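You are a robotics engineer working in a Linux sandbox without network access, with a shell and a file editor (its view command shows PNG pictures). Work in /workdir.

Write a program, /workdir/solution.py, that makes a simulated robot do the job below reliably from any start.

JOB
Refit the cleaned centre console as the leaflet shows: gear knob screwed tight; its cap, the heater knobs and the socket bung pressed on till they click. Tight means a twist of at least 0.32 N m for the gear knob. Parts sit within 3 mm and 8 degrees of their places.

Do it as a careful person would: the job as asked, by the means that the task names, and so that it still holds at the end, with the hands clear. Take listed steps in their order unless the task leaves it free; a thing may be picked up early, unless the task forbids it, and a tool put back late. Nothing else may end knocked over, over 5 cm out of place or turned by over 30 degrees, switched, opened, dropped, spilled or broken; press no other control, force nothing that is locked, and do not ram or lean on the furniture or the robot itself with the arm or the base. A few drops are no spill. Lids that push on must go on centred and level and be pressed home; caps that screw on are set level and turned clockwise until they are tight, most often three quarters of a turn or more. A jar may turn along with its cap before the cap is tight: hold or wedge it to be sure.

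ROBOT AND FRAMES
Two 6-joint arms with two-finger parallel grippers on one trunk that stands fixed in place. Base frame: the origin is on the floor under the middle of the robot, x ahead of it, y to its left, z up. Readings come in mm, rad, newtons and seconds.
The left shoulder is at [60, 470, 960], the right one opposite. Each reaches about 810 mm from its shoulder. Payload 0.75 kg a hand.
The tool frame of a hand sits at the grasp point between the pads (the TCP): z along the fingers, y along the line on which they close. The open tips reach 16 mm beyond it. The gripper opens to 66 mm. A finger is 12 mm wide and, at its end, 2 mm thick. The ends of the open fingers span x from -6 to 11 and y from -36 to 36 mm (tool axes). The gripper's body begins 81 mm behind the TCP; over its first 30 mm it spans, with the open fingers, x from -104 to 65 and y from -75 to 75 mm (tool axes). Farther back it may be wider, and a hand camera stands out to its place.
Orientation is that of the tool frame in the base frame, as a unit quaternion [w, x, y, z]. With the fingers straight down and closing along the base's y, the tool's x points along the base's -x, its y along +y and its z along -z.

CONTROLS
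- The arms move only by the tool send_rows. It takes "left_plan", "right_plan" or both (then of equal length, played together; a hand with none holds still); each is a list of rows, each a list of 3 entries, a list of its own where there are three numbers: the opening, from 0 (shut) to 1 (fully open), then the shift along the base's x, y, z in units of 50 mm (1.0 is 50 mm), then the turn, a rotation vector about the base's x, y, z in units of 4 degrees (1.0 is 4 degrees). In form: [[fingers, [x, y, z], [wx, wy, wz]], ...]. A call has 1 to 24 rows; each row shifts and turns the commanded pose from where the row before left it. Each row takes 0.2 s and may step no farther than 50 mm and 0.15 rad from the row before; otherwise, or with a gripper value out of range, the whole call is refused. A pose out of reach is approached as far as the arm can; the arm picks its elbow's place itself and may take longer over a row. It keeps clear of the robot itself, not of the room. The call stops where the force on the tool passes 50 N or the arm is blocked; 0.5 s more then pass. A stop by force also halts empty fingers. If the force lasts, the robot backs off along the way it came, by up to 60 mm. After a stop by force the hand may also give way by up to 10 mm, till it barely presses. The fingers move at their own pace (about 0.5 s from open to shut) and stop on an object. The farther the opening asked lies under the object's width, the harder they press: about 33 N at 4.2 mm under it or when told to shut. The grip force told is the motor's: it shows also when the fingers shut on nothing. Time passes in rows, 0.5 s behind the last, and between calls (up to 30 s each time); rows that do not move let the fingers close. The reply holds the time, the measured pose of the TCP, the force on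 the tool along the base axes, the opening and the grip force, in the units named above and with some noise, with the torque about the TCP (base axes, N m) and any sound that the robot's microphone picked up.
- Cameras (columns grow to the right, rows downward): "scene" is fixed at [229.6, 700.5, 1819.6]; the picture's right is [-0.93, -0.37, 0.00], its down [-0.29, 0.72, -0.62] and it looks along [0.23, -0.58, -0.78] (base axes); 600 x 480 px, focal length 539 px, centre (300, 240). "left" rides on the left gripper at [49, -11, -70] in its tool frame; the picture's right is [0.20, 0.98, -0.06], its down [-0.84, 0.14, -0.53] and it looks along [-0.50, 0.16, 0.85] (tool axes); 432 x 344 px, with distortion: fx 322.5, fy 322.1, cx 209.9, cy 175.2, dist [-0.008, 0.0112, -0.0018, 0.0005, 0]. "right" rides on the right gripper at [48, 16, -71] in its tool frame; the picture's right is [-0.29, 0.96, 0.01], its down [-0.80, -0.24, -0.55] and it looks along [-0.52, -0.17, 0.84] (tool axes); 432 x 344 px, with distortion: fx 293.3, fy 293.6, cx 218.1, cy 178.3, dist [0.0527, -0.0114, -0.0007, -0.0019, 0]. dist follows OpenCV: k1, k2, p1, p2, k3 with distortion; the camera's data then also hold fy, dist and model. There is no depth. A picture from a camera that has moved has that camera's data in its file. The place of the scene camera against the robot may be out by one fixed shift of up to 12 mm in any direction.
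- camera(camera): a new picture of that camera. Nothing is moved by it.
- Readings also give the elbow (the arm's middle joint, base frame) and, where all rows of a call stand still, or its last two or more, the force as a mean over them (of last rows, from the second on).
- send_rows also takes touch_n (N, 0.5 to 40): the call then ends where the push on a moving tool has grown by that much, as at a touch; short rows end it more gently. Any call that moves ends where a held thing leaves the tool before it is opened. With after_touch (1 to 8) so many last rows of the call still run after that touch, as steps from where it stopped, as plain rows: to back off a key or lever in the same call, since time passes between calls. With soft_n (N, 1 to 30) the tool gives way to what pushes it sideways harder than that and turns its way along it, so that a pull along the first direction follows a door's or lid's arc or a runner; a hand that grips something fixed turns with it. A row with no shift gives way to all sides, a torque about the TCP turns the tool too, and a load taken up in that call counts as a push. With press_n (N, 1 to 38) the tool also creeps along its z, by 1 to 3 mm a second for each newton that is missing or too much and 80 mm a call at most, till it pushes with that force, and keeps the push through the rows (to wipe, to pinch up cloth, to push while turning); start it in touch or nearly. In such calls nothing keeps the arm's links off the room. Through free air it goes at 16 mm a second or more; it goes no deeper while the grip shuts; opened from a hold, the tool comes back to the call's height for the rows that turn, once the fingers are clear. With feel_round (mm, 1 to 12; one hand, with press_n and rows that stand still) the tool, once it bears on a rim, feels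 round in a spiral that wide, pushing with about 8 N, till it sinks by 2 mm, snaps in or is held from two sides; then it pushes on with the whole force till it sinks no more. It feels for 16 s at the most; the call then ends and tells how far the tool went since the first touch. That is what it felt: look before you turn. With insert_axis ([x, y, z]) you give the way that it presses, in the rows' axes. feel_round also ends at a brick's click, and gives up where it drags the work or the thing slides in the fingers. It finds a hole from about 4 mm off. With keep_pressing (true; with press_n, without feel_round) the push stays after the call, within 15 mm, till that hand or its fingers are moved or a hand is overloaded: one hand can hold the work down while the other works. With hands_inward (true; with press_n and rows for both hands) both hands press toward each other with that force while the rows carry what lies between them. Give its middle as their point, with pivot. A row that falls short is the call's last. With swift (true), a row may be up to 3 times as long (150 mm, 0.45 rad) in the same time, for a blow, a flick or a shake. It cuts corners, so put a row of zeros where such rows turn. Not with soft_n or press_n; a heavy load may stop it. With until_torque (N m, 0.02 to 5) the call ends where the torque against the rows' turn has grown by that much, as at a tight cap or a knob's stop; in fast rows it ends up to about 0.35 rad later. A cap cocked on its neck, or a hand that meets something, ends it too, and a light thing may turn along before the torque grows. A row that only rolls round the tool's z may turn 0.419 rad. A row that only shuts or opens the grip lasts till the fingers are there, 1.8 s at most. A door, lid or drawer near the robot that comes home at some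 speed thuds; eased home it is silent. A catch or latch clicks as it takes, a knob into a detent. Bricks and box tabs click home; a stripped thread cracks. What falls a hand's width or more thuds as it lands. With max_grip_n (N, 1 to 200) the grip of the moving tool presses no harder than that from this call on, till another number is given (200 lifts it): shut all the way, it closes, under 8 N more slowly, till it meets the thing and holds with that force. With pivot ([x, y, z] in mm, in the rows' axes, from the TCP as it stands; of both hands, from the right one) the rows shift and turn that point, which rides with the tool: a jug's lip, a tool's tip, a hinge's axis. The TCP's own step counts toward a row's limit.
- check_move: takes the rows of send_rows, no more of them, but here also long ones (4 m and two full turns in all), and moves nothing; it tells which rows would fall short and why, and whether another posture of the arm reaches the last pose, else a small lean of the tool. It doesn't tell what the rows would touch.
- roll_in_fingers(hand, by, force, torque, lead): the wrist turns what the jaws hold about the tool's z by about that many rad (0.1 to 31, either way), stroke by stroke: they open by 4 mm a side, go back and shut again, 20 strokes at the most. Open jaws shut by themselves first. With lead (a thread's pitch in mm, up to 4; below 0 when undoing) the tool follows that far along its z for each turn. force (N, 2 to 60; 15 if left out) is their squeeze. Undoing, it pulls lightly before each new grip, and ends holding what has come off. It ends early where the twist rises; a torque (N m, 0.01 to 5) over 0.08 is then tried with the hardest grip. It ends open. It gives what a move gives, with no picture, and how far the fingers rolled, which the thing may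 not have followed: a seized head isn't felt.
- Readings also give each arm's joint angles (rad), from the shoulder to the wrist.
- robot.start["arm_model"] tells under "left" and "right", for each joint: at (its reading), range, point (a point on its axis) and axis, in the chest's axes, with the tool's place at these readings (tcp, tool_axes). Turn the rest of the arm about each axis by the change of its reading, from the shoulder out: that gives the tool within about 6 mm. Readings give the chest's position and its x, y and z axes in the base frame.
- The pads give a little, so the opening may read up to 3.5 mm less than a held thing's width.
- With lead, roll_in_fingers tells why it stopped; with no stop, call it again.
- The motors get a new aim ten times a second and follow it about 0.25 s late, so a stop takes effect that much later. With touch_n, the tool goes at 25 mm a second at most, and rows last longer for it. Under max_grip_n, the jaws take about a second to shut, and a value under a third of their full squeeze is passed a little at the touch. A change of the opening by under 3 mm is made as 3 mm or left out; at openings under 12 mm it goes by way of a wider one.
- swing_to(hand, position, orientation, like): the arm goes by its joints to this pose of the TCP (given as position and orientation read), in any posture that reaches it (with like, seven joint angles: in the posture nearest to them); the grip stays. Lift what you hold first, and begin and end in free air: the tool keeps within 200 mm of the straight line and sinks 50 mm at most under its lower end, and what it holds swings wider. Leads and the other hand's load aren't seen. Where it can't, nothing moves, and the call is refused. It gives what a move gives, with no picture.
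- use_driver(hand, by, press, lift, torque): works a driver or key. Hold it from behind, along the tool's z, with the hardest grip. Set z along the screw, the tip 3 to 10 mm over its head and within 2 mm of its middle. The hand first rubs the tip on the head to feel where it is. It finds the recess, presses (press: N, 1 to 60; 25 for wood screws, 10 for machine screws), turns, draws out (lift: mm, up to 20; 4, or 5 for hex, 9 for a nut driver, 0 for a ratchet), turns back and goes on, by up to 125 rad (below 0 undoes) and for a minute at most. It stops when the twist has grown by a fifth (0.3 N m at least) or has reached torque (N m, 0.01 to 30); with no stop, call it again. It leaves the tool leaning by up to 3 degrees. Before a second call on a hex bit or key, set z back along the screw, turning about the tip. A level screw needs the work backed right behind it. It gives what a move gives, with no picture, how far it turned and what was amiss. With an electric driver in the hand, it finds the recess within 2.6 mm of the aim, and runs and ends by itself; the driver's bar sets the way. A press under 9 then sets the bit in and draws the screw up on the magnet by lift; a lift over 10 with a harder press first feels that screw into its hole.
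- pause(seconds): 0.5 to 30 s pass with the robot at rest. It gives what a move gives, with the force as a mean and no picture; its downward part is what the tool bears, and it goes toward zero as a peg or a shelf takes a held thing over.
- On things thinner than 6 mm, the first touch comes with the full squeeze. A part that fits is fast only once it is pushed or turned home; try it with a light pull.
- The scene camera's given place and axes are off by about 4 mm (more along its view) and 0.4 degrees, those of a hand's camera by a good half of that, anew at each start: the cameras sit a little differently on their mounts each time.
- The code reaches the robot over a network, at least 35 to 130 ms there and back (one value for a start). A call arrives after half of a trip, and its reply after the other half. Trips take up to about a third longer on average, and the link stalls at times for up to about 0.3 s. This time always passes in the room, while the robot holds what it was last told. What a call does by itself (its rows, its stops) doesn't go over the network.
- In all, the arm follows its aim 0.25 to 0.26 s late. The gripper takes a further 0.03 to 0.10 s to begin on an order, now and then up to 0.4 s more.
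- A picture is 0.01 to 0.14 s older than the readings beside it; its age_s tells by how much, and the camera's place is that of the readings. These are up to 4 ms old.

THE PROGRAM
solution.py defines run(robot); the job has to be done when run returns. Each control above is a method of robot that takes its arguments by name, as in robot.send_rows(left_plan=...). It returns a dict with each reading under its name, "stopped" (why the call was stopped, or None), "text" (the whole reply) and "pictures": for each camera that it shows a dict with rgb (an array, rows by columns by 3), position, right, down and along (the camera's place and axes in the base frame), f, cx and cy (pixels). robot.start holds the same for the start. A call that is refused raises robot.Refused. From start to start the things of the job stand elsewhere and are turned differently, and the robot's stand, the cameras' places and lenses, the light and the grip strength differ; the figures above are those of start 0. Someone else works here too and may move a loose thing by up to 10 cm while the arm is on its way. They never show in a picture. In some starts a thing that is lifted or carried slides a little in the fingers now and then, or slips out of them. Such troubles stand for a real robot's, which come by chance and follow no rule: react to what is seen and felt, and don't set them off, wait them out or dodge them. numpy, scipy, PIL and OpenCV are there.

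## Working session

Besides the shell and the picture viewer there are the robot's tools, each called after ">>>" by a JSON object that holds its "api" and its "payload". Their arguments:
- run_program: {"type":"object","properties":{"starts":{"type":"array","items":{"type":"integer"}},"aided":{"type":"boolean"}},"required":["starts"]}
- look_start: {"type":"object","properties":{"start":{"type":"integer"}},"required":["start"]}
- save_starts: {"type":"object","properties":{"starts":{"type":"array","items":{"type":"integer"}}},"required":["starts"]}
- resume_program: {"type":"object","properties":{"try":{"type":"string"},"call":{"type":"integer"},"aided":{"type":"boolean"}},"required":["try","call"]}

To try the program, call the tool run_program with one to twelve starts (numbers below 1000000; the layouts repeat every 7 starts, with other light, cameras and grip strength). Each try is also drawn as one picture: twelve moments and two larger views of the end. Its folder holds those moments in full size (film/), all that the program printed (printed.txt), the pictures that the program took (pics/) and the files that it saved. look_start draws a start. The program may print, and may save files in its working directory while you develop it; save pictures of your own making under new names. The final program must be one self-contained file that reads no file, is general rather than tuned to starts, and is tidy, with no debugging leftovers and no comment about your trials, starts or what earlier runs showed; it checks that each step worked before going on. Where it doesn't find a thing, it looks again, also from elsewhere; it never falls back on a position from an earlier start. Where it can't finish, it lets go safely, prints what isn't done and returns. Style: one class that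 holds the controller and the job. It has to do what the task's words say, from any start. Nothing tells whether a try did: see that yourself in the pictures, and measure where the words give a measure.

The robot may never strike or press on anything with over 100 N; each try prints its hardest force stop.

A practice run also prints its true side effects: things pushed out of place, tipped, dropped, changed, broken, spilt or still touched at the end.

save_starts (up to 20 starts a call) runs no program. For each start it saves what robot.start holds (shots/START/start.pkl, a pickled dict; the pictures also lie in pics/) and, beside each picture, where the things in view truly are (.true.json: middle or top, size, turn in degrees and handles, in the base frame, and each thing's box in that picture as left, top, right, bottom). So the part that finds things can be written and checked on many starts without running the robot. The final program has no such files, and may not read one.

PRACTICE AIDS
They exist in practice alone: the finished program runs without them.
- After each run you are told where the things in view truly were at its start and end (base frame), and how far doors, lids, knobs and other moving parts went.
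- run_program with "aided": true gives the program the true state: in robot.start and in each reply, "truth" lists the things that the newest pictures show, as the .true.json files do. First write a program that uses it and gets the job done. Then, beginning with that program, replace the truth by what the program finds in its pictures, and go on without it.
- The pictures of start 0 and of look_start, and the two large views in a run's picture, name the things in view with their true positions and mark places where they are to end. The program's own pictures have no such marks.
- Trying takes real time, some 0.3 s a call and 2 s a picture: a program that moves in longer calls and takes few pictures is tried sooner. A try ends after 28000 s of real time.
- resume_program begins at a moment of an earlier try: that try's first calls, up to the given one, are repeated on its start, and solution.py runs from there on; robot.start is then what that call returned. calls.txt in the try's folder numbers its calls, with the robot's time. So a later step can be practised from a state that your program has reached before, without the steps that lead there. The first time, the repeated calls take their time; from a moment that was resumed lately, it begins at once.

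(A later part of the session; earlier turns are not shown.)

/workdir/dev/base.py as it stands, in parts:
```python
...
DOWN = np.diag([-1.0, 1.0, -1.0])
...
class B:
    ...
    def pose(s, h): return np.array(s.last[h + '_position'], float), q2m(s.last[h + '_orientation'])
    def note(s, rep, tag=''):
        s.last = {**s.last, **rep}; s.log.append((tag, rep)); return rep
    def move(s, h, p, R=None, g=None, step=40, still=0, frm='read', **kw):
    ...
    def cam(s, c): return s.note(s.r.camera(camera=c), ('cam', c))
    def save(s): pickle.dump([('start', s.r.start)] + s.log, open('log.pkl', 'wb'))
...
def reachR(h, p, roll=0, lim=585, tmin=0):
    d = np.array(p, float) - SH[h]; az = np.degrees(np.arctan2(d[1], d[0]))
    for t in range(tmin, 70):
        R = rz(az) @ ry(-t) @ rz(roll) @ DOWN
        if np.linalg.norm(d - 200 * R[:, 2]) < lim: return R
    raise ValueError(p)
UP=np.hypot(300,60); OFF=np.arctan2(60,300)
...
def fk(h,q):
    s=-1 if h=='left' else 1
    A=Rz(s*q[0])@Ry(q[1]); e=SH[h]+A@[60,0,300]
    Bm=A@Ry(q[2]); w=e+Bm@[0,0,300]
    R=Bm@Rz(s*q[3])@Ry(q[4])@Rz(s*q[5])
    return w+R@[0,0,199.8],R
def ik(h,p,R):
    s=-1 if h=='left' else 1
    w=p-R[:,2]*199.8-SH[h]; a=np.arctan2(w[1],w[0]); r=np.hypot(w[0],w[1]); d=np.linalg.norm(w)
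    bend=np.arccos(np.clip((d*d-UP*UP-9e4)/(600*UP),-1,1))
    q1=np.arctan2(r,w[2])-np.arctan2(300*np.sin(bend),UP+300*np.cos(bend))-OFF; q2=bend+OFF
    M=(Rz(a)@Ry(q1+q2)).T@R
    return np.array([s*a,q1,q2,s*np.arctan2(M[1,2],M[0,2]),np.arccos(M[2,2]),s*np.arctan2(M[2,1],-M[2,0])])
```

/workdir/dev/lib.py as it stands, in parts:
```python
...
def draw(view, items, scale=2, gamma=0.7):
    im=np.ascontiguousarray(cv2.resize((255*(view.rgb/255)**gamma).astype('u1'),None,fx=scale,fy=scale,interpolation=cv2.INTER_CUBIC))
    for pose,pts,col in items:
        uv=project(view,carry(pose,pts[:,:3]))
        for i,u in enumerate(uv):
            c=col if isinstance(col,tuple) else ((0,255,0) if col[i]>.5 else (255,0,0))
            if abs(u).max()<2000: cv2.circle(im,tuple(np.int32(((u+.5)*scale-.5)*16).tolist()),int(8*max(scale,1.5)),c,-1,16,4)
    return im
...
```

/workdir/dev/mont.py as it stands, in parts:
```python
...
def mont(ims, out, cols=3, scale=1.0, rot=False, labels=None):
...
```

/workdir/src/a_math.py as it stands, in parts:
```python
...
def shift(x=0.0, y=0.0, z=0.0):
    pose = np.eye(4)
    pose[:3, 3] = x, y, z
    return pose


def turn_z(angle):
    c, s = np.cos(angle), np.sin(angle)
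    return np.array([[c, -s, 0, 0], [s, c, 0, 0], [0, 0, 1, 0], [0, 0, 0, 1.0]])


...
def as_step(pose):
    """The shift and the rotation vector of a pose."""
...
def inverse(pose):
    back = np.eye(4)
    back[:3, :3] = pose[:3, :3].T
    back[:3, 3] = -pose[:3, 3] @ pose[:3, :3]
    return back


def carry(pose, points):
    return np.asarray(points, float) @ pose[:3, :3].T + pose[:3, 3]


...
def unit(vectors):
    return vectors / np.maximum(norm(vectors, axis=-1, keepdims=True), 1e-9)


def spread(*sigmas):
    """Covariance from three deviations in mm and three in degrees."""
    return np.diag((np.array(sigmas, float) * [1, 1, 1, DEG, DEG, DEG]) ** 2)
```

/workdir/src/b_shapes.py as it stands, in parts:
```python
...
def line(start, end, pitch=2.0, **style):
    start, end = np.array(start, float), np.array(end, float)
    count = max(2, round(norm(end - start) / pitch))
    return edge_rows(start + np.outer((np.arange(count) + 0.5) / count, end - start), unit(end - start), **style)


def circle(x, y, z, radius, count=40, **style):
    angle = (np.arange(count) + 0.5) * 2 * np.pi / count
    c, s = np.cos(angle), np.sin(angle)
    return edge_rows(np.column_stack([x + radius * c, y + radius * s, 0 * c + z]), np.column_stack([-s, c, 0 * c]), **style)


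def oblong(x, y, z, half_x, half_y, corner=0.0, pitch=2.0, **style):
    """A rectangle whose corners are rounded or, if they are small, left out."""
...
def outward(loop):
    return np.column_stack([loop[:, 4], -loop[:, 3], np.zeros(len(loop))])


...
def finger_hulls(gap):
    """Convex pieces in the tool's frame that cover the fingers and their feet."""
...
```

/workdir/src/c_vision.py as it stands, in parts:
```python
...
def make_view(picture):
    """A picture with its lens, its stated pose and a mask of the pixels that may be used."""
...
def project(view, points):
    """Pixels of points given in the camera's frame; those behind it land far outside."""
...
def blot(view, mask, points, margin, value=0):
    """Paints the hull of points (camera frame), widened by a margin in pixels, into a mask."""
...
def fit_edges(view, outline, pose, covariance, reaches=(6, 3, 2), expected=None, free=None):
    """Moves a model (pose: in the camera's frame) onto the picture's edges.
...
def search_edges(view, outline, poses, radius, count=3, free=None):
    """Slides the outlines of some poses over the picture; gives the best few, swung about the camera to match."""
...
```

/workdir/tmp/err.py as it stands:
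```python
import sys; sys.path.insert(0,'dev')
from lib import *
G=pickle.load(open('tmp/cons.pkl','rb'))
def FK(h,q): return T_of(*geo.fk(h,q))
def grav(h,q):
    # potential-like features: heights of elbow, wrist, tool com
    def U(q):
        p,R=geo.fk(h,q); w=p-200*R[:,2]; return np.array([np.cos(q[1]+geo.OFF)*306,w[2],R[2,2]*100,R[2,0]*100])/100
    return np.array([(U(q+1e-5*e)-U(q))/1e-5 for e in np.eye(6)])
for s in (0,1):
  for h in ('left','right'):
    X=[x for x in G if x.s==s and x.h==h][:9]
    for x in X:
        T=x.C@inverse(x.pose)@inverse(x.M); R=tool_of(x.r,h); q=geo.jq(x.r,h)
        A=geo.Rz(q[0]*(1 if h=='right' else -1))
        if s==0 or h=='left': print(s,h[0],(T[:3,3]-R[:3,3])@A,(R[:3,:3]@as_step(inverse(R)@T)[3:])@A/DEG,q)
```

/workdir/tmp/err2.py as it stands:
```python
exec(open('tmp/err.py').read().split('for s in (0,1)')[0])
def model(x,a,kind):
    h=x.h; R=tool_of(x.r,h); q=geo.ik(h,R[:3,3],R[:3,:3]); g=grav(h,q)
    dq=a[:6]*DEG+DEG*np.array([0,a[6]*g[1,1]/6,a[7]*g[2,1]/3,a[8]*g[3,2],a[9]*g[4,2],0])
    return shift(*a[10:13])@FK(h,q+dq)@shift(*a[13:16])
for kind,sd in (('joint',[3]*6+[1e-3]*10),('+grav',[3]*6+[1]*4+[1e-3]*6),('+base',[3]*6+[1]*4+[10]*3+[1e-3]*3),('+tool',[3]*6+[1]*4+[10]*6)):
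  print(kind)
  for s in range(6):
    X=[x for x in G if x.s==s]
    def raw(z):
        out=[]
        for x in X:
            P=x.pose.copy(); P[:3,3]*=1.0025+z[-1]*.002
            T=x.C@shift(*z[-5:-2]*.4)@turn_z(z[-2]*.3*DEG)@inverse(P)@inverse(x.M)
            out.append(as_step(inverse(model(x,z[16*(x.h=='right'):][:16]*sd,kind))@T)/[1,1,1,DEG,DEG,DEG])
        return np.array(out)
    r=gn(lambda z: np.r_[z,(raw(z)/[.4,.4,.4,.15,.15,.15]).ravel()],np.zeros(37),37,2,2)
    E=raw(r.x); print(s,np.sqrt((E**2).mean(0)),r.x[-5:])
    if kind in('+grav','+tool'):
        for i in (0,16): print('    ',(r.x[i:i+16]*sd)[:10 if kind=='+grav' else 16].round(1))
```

View /workdir/tmp/m.png

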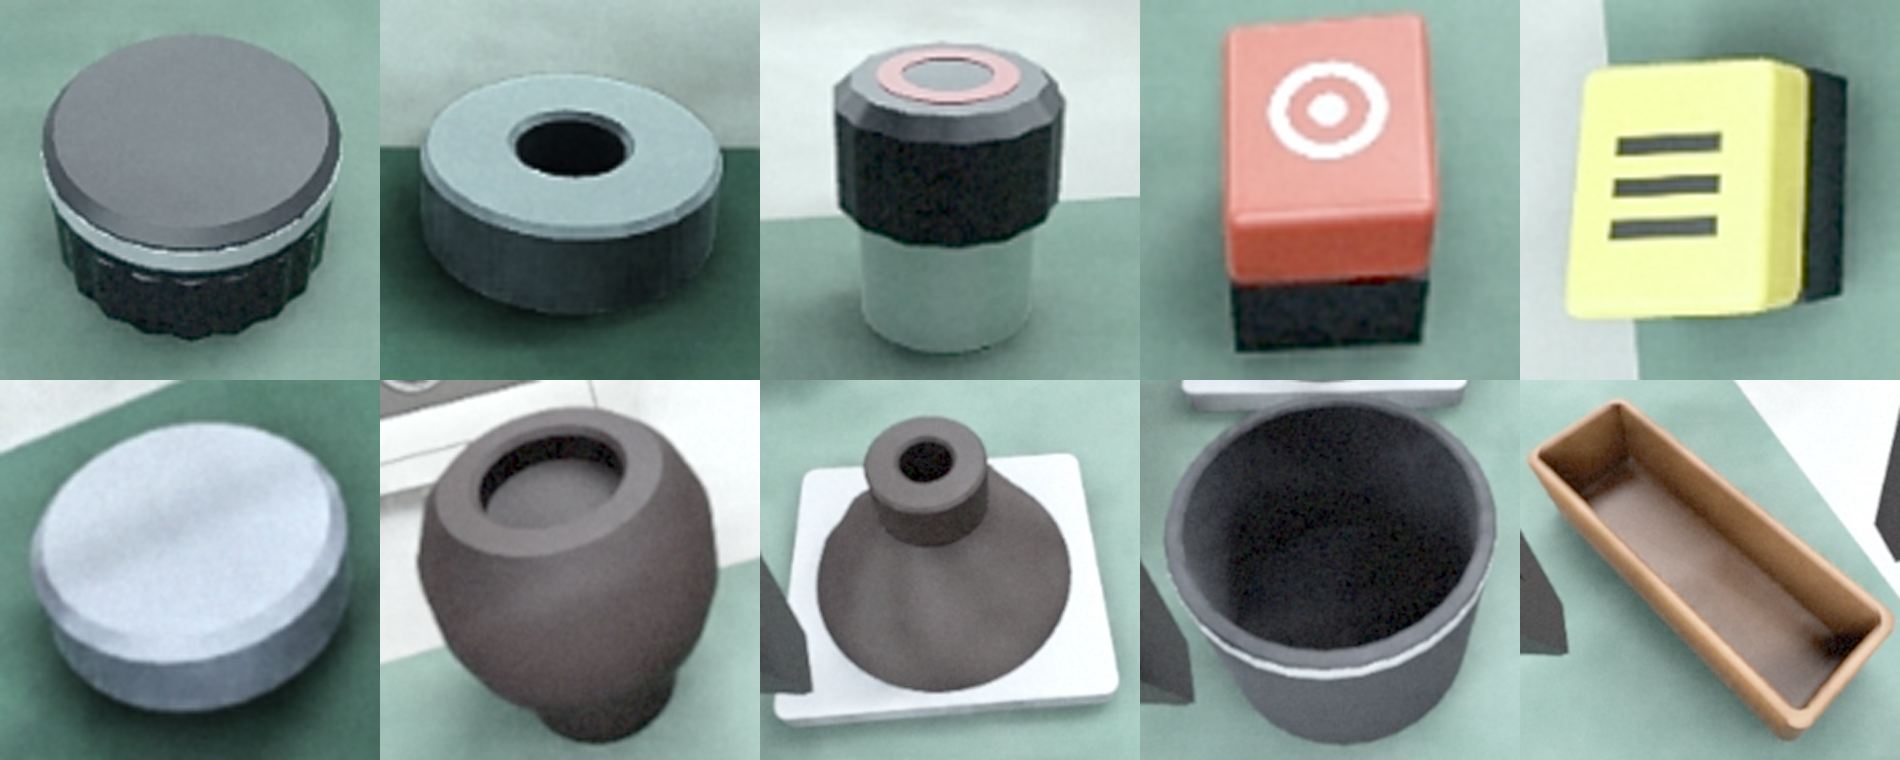

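```bash
cd /workdir; cat dev/base.py > solution.py; cat >> solution.py <<'EOF'
def run(robot):
    b = B(robot)
    import io, contextlib
    tr = robot.start['truth']; c = tr[0]; k = c['size'][0] / 400; z0 = c['foot_top_z'][0]
    rng = np.random.default_rng(int(z0))
    park = {'left': [300, 600, 1050], 'right': [300, -600, 1050]}
    sc = robot.start['pictures']['scene']; u, v = {504: (309, 172), 521: (360, 150), 547: (175, 317)}[int(c['centre'][0])]
    d = sc['along'] + sc['right'] * (u - 300) / sc['f'] + sc['down'] * (v - 240) / sc['f']; pb = sc['position'] + d * (z0 + 28 - sc['position'][2]) / d[2]
    tr = tr + [dict(name='bung', centre=list(pb), foot_top_z=[z0, z0 + 30])]
    def joint(h, ph, R):
        q0 = ik(h, *b.cmd[h]); q1 = ik(h, ph, R)
        m = int(np.abs(q1 - q0).max() / 0.11 + np.linalg.norm(ph - b.cmd[h][0]) / 40) + 2
        rows = []; pp, RR = b.cmd[h]
        for i in range(1, m + 1):
            p2, R2 = fk(h, q0 + (q1 - q0) * i / m)
            rows.append([b.g[h], list((p2 - pp) / 50), list(np.degrees(Rot.from_matrix(R2 @ RR.T).as_rotvec()) / 4)]); pp, RR = p2, R2
        while rows:
            b.note(robot.send_rows(**{h + '_plan': rows[:24]}), ('way', h)); rows = rows[24:]
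        b.cmd[h] = pp, RR
    with contextlib.redirect_stdout(io.StringIO()):
      for h in park: b.move(h, park[h], DOWN)
      for h in park:
        for t in tr[1:]:
            if (t['centre'][1] > 0) != (h == 'left') or t['name'] in ('blue switch', 'orange switch'): continue
            for roll, tm, up in ((0, 0, 30), (rng.choice([-150, 150]), 15, 45), (rng.uniform(-30, 30), 30, 25)):
                p = np.array([*t['centre'][:2], t['foot_top_z'][1] + up]); ph = p + [0, 0, 70]
                if abs(roll) > 100 and t['centre'][0] > 690: p[2] += 25; ph[2] += 25
                R = reachR(h, ph, roll, tmin=tm, lim=595)
                joint(h, ph, R); b.move(h, p, R, still=2); b.log.append((('part', t), None)); b.cam(h); b.move(h, ph, R)
        joint(h, np.array(park[h], float), DOWN)
    b.save()
EOF
cat >> src/b_shapes.py <<'EOF'
def make_solid(half_x, half_y, *profile):
    """A profile of (radius, height, shade of the next face) swept round a rectangle, which may be a point.

    The profile runs outward along the bottom, up the outside and inward over the top.
    """
    table = np.array(profile, float)
    corners, shade = table[:, :2], table[:-1, 2]
    run = unit(np.diff(corners, axis=0))
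    if half_x:
        ring = oblong(0, 0, 0, half_x, half_y, min(half_x / 6, 2), (half_x + half_y) / 11)
    else:
        ring = circle(0, 0, 0, 0)
    section = np.zeros((260, 260), np.uint8)
    cv2.fillPoly(section, [np.rint((np.where(corners == 0, [-2, 0], corners) + 2) * 64).astype(np.int32)], 1, shift=4)
    return Record(core=np.array([half_x, half_y], float), corners=corners, shade=shade, ring=ring,
                  normals=np.column_stack([run[:, 1], -run[:, 0]]), section=cv2.erode(section, np.ones((3, 3))))


def swept(solid, corners):
    """Points all round a solid for each (radius, height)."""
    return solid.ring[:, :3] + corners[:, None, :1] * outward(solid.ring) + corners[:, None, 1:] * UP


def pierces(solid, points, directions):
    """Whether rays from points pass through a solid."""
    path = points[:, None] + np.geomspace(0.8, 70, 22)[:, None] * directions[:, None]
    radius = norm(np.maximum(np.abs(path[..., :2]) - solid.core, 0), axis=-1)
    cell = np.clip(np.rint((np.stack([path[..., 2], radius]) + 2) * 4), 0, 259).astype(int)
    return solid.section[cell[0], cell[1]].any(1)


def solid_rings(solid, eye):
    """The level edges of a solid that show from the eye: rims, creases and changes of shade."""
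    points = swept(solid, solid.corners[1:-1])
    sight = unit(eye - points)
    sight = np.stack([(sight * outward(solid.ring)).sum(-1), sight[..., 2]], -1)
    lower, upper = solid.normals[:-1, None], solid.normals[1:, None]
    lower_shows, upper_shows = (sight * lower).sum(-1), (sight * upper).sum(-1)
    bend = np.arctan2(lower[..., 0] * upper[..., 1] - lower[..., 1] * upper[..., 0], (lower * upper).sum(-1))
    step = np.diff(solid.shade)[:, None]
    rim = (lower_shows * upper_shows < 0) & (bend > 0)
    both = np.minimum(lower_shows, upper_shows) > 0.12
    painted = both & (np.abs(step) > 0.2)
    crease = both & ~painted & (np.abs(bend) > 40 * DEG)
    rows = np.empty(points.shape[:2] + (8,))
    rows[..., :3], rows[..., 3:6] = points, solid.ring[:, 3:6]
    rows[..., 6] = np.sign(np.where(rim, upper_shows, np.where(painted, step, upper[..., 1] - lower[..., 1])))
    rows[..., 7] = np.where(crease, 0.3 * np.abs(bend), 1.0)
    shade = np.where(upper_shows > 0, solid.shade[1:, None], solid.shade[:-1, None])
    return rows[painted | crease], rows[rim], shade[rim]


def solid_sides(solid, eye):
    """The outline of a solid's flanks, with the solid to the left, and their shades."""
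    rows, shades = [np.empty((0, 8))], []
    for low, high, (out, up), shade in zip(solid.corners, solid.corners[1:], solid.normals, solid.shade):
        if out < 0.3 or high[1] - low[1] < 3:
            continue
        for signs in ((1, 1), (-1, 1), (-1, -1), (1, -1)) if solid.core[0] else ((0, 0),):
            x, y = solid.core * signs
            cosine = (low[0] - up * (eye[2] - low[1]) / out) / max(np.hypot(eye[0] - x, eye[1] - y), 1e-6)
            for side in (1, -1) if abs(cosine) < 1 else ():
                angle = np.arctan2(eye[1] - y, eye[0] - x) + side * np.arccos(cosine)
                c, s = np.cos(angle), np.sin(angle)
                if c * signs[0] >= 0 and s * signs[1] >= 0:
                    rows.append(line(*((x + r * c, y + r * s, z) for r, z in (low, high)[::side]), pitch=2.5))
                    shades += [shade] * len(rows[-1])
    return np.vstack(rows), shades


def solids_outline(solids, eye):
    """All edges of a part that show from the eye."""
    rows = []
    for solid in solids:
        inner, rims, rim_shades = solid_rings(solid, eye)
        sides, side_shades = solid_sides(solid, eye)
        outer, dark = np.vstack([rims, sides]), np.concatenate([rim_shades, side_shades]) < 0.25
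        backed = pierces(solid, outer[:, :3], unit(outer[:, :3] - eye))
        outer[:, 6] *= np.where(backed, 1, -1.0 * dark)
        outer[:, 7] *= np.where(backed & dark, 0.4, 1)
        rows += [inner, outer]
    rows = np.vstack(rows)
    sight = unit(eye - rows[:, :3])
    return rows[~np.any([pierces(solid, rows[:, :3], sight) for solid in solids], axis=0)]


EOF
```

```text
(no output)
```

>>> {"api": "run_program", "payload": {"starts": [0,1,4], "aided": true}}

```text
start 0: the program ran to its end; ended at 341 s after 196 calls; force stops 0; side effects: none; picture: runs/009_start0/film.png
truly, at the start (base frame, mm): centre console middle [547.0, -69.0, 805.0], turned -80.0 degrees; red switch middle [545.0, 271.0, 755.0], turned -105.0 degrees; blue switch middle [446.0, 196.0, 755.0], turned -82.0 degrees; yellow switch middle [451.0, 373.0, 755.0], turned -102.0 degrees; orange switch middle [515.0, 212.0, 755.0], turned -132.0 degrees; green switch middle [519.0, 332.0, 755.0], turned -91.0 degrees; white switch middle [487.0, 259.0, 755.0], turned -85.0 degrees; cup liner middle [488.0, -359.0, 767.0], turned -78.0 degrees; cup liner middle [411.0, -478.0, 767.0], turned -82.0 degrees; coin holder middle [539.0, -497.0, 757.0], turned -74.0 degrees; gear gaiter middle [605.0, -371.0, 771.0], turned -100.0 degrees; gaiter collar middle [746.0, 319.0, 747.0], turned -89.0 degrees; gear knob middle [731.0, -341.0, 766.0], turned -93.0 degrees; knob cap middle [705.0, -502.0, 749.0], turned -100.0 degrees; heater knob middle [642.0, 216.0, 752.0], turned -97.0 degrees; heater knob middle [620.0, 314.0, 752.0], turned -83.0 degrees
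truly, at the end (base frame, mm): centre console middle [547.0, -69.0, 805.0], turned -80.0 degrees; red switch middle [545.0, 271.0, 755.0], turned -105.0 degrees; blue switch middle [446.0, 196.0, 755.0], turned -82.0 degrees; yellow switch middle [451.0, 373.0, 755.0], turned -102.0 degrees; orange switch middle [515.0, 212.0, 755.0], turned -132.0 degrees; green switch middle [519.0, 332.0, 755.0], turned -91.0 degrees; white switch middle [487.0, 259.0, 755.0], turned -85.0 degrees; cup liner middle [488.0, -359.0, 767.0], turned -78.0 degrees; cup liner middle [411.0, -478.0, 767.0], turned -82.0 degrees; coin holder middle [539.0, -497.0, 757.0], turned -74.0 degrees; gear gaiter middle [605.0, -371.0, 771.0], turned -100.0 degrees; gaiter collar middle [746.0, 319.0, 747.0], turned -89.0 degrees; gear knob middle [731.0, -341.0, 766.0], turned -93.0 degrees; knob cap middle [705.0, -502.0, 749.0], turned -100.0 degrees; heater knob middle [642.0, 216.0, 752.0], turned -97.0 degrees; heater knob middle [620.0, 314.0, 752.0], turned -83.0 degrees

start 1: the program ran to its end; ended at 347 s after 196 calls; force stops 0; side effects: none; picture: runs/009_start1/film.png
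truly, at the start (base frame, mm): centre console middle [504.0, -127.0, 789.0], turned -76.0 degrees; red switch middle [351.0, 226.0, 743.0], turned -100.0 degrees; blue switch middle [277.0, 12.0, 743.0], turned -88.0 degrees; yellow switch middle [360.0, 342.0, 743.0], turned -91.0 degrees; orange switch middle [253.0, 59.0, 743.0], turned -126.0 degrees; green switch middle [316.0, 84.0, 743.0], turned -124.0 degrees; white switch middle [307.0, 281.0, 743.0], turned -97.0 degrees; cup liner middle [373.0, -375.0, 754.0], turned -84.0 degrees; cup liner middle [423.0, -473.0, 754.0], turned -51.0 degrees; coin holder middle [608.0, -531.0, 744.0], turned -64.0 degrees; gear gaiter middle [548.0, -406.0, 757.0], turned -70.0 degrees; gaiter collar middle [599.0, 325.0, 735.0], turned -51.0 degrees; gear knob middle [723.0, -258.0, 753.0], turned -103.0 degrees; knob cap middle [722.0, -393.0, 738.0], turned -93.0 degrees; heater knob middle [429.0, 133.0, 740.0], turned -87.0 degrees; heater knob middle [446.0, 207.0, 740.0], turned -114.0 degrees
truly, at the end (base frame, mm): centre console middle [504.0, -127.0, 789.0], turned -76.0 degrees; red switch middle [351.0, 226.0, 743.0], turned -100.0 degrees; yellow switch middle [360.0, 342.0, 743.0], turned -91.0 degrees; orange switch middle [253.0, 59.0, 743.0], turned -126.0 degrees; green switch middle [316.0, 84.0, 743.0], turned -124.0 degrees; white switch middle [307.0, 281.0, 743.0], turned -97.0 degrees; cup liner middle [373.0, -375.0, 754.0], turned -84.0 degrees; cup liner middle [479.0, -475.0, 754.0], turned -50.0 degrees; coin holder middle [608.0, -531.0, 744.0], turned -64.0 degrees; gear gaiter middle [548.0, -406.0, 757.0], turned -70.0 degrees; gaiter collar middle [599.0, 325.0, 735.0],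 turned -51.0 degrees; gear knob middle [723.0, -258.0, 753.0], turned -103.0 degrees; knob cap middle [722.0, -393.0, 738.0], turned -93.0 degrees; heater knob middle [429.0, 133.0, 740.0], turned -87.0 degrees; heater knob middle [446.0, 207.0, 740.0], turned -114.0 degrees; socket bung middle [510.0, 122.0, 745.0], turned -72.0 degrees

start 4: the program ran to its end; ended at 349 s after 198 calls; force stops 0; side effects: none; picture: runs/009_start4/film.png
truly, at the start (base frame, mm): centre console middle [521.0, -13.0, 800.0], turned -101.0 degrees; red switch middle [483.0, 301.0, 755.0], turned -80.0 degrees; blue switch middle [365.0, 231.0, 755.0], turned -118.0 degrees; green switch middle [384.0, 312.0, 755.0], turned -123.0 degrees; orange switch middle [415.0, 217.0, 755.0], turned -96.0 degrees; white switch middle [503.0, 344.0, 755.0], turned -81.0 degrees; yellow switch middle [414.0, 414.0, 755.0], turned -79.0 degrees; cup liner middle [493.0, -314.0, 766.0], turned -74.0 degrees; cup liner middle [506.0, -438.0, 766.0], turned -46.0 degrees; coin holder middle [619.0, -435.0, 756.0], turned -90.0 degrees; gear gaiter middle [587.0, -311.0, 769.0], turned -81.0 degrees; gaiter collar middle [647.0, 392.0, 747.0], turned -94.0 degrees; gear knob middle [686.0, -283.0, 765.0], turned -115.0 degrees; knob cap middle [675.0, -363.0, 750.0], turned -101.0 degrees; heater knob middle [678.0, 161.0, 752.0], turned -48.0 degrees; heater knob middle [586.0, 262.0, 752.0], turned -66.0 degrees
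truly, at the end (base frame, mm): centre console middle [521.0, -13.0, 800.0], turned -101.0 degrees; red switch middle [391.0, 263.0, 755.0], turned -93.0 degrees; blue switch middle [365.0, 231.0, 755.0], turned -118.0 degrees; green switch middle [384.0, 312.0, 755.0], turned -123.0 degrees; orange switch middle [415.0, 217.0, 755.0], turned -96.0 degrees; white switch middle [503.0, 344.0, 755.0], turned -81.0 degrees; yellow switch middle [414.0, 414.0, 755.0], turned -79.0 degrees; cup liner middle [493.0, -314.0, 766.0], turned -74.0 degrees; cup liner middle [506.0, -438.0, 766.0], turned -46.0 degrees; coin holder middle [619.0, -435.0, 756.0], turned -90.0 degrees; gear gaiter middle [587.0, -311.0, 769.0], turned -81.0 degrees; gaiter collar middle [647.0, 392.0, 747.0], turned -94.0 degrees; gear knob middle [686.0, -283.0, 765.0], turned -115.0 degrees; knob cap middle [675.0, -363.0, 750.0], turned -101.0 degrees; heater knob middle [678.0, 161.0, 752.0], turned -48.0 degrees; heater knob middle [586.0, 262.0, 752.0], turned -66.0 degrees
```

```bash
cd /workdir; cat > tmp/cal.py <<'EOF'
exec(open('tmp/err2.py').read().split('for kind,sd')[0])
sd=np.array([1,1,1,3,3,3]+[.3]*4+[10]*3+[1]*3); out={}
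for s in range(6):
    X=[x for x in G if x.s==s]
    def raw(z):
        o=[]
        for x in X:
            P=x.pose.copy(); P[:3,3]*=1.0025
            T=x.C@turn_z(z[-1]*.3*DEG)@inverse(P)@inverse(x.M)
            o.append(as_step(inverse(model(x,z[16*(x.h=='right'):][:16]*sd,0))@T)/[1,1,1,DEG,DEG,DEG])
        return np.array(o)
    r=gn(lambda z: np.r_[z,(raw(z)/[.4,.4,.4,.15,.15,.15]).ravel()],np.zeros(33),33,2,2)
    st=pickle.load(open(f'shots/{s}/start.pkl','rb'))
    for i,h in ((0,'left'),(16,'right')):
        a=r.x[i:i+16]*sd; out[s,h]=a
        print(s,h,'start err',model(Record(h=h,r=st),a,0)[:3,3]-st[h+'_position'])
pickle.dump(out,open('tmp/cal.pkl','wb'))
EOF
python3 tmp/cal.py
cat > tmp/parts.py <<'EOF'
exec(open('tmp/err2.py').read().split('for kind,sd')[0])
cal=pickle.load(open('tmp/cal.pkl','rb')); mounts=pickle.load(open('tmp/mounts.pkl','rb'))
K,M_,W=0.1,0.5,0.8
P={'switch':[(10.7,12.7,[(0,0,K),(.3,0,K),(.3,14,K),(0,14,K)]),(9.5,11.5,[(0,13,K),(1.5,13,K),(1.5,14,M_),(1.5,24.8,M_),(0.3,26,M_),(0,26,M_)])],
 'heater knob':[(0,0,[(0,0,K),(16,0,K),(17,15.5,W),(17,18,K),(15.5,20,K),(0,20,K)])],
 'gaiter collar':[(0,0,[(5.5,0,M_),(15,0,M_),(15,9.2,W),(14.2,10,W),(6.3,10,W),(5.5,9.2,K),(5.5,0,K)])],
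 'bung':[(0,0,[(0,0,M_),(10,0,M_),(10,16,K),(12,16,K),(12,28,K),(10,30,K),(7.5,30,M_),(5,30,K),(0,30,K)])],
 'knob cap':[(0,0,[(0,0,M_),(10.5,0,M_),(10.5,5,M_),(15.5,5,M_),(15.5,13.5,W),(14,15,W),(0,15,W)])],
 'gear knob':[(0,0,[(0,0,K),(12,0,K),(12,12,K),(17,17,K),(21,24,K),(22,31,K),(20.5,39,K),(16,46,K),(11,46,K),(11,41,K),(0,41,K)])],
 'gear gaiter':[(39,35,[(0,0,M_),(3,0,M_),(3,5,W),(0,5,W)]),(0,0,[(0,5,K),(33,5,K),(26,20,K),(13,40,K),(13,54,K),(5.5,54,K),(5.5,20,K),(0,20,K)])],
 'cup liner':[(0,0,[(0,0,K),(28,0,K),(29,43,W),(29,45.5,K),(28.5,48,K),(26,48,K),(26,3,K),(0,3,K)])],
 'coin holder':[(14,47,[(0,0,.3),(3,0,.3),(3,28,.45),(.5,28,.3),(.5,2,.3),(0,2,.3)])]}
import os
if os.path.exists('tmp/prof.py'): exec(open('tmp/prof.py').read())
def solids(p): return [make_solid(a,b,*pr) for a,b,pr in p]
D=[]
for s in (0,1,4):
    L=pickle.load(open(f'runs/009_start{s}/log.pkl','rb')); k=L[0][1]['truth'][0]['size'][0]/400
    for i,(t,r) in enumerate(L):
        if t[0]!='part': continue
        t=t[1]; r=L[i-1][1]; h=L[i+1][0][1]; v=make_view(L[i+1][1]['pictures'][h]); M=mounts[2*s+(h=='right')]
        for u in L[i+1][1]['truth']:
            if u['name']=='socket bung' and t['name']=='bung': print(u['centre'],u['size']) if not D or D[-1].kind!='bung' else 0
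        for pts in finger_hulls(66): blot(v,v.free,carry(inverse(M),pts),4)
        cam=model(Record(h=h,r=r),cal[s,h],0)@M
        T=inverse(cam)@shift(*t['centre'][:2],t['foot_top_z'][0])@turn_z(t.get('yaw',0)*DEG); T[:3,3]/=k
        D.append(Record(kind='switch' if 'switch' in t['name'] else t['name'],v=v,T=T,s=s,name=t['name']))
if __name__=='__main__':
  ims=[]
  for kind in P:
    S=solids(P[kind]); o=lambda e: solids_outline(S,e); X=[d for d in D if d.kind==kind]; E=[]
    for d in X:
        w=12 if kind=='bung' else 2
        d.f=max((fit_edges(d.v,o,q,spread(w,w,2 if kind=='bung' else 4,.4,.4,1),(8,5,3),d.T) for q in search_edges(d.v,o,[d.T],60 if kind=='bung' else 30,2)),key=lambda f:f.count)
        if d.f.support>.35: E.append(as_step(inverse(d.T)@d.f.pose)[:3])
    print(kind,np.round([d.f.support for d in X[:9]],2),np.median(E,0))
    for d in (X[2],X[-2]):
        im=draw(d.v,[(d.f.pose,d.f.edges,d.f.on_edge)],3,.6); uv=project(d.v,carry(d.f.pose,d.f.edges[:,:3]))*3; c=(uv.max(0)+uv.min(0))/2; r=int(np.ptp(uv,axis=0).max()*1.15)
        ims.append(cv2.resize(cv2.getRectSubPix(im,(r,r),tuple(c)),(300,300),interpolation=cv2.INTER_AREA))
  mont(ims,'tmp/m.png',6,1,1)
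EOF
python3 tmp/parts.py
```

```text
0 left start err [-2.79 -0.91  7.1 ]
0 right start err [-1.41 -0.87  8.13]
1 left start err [3.8  3.02 8.35]
1 right start err [-3.55  5.88  7.96]
2 left start err [-0.44  4.72  8.05]
2 right start err [ 2.44 -3.49  7.58]
3 left start err [-1.23  8.3   9.75]
3 right start err [-2.58  4.13  6.76]
4 left start err [-4.2  -0.52  7.61]
4 right start err [-7.56  0.22  8.48]
5 left start err [ 1.55 -0.56  7.23]
5 right start err [ 4.9  -0.85  4.94]Traceback (most recent call last):
  File "/workdir/tmp/parts.py", line 34, in <module>
    d.f=max((fit_edges(d.v,o,q,spread(w,w,2 if kind=='bung' else 4,.4,.4,1),(8,5,3),d.T) for q in search_edges(d.v,o,[d.T],60 if kind=='bung' else 30,2)),key=lambda f:f.count)
        ~~~^^^^^^^^^^^^^^^^^^^^^^^^^^^^^^^^^^^^^^^^^^^^^^^^^^^^^^^^^^^^^^^^^^^^^^^^^^^^^^^^^^^^^^^^^^^^^^^^^^^^^^^^^^^^^^^^^^^^^^^^^^^^^^^^^^^^^^^^^^^^^^^^^^^^^^^^^^^^^^^^^^^^
ValueError: max() iterable argument is empty
```

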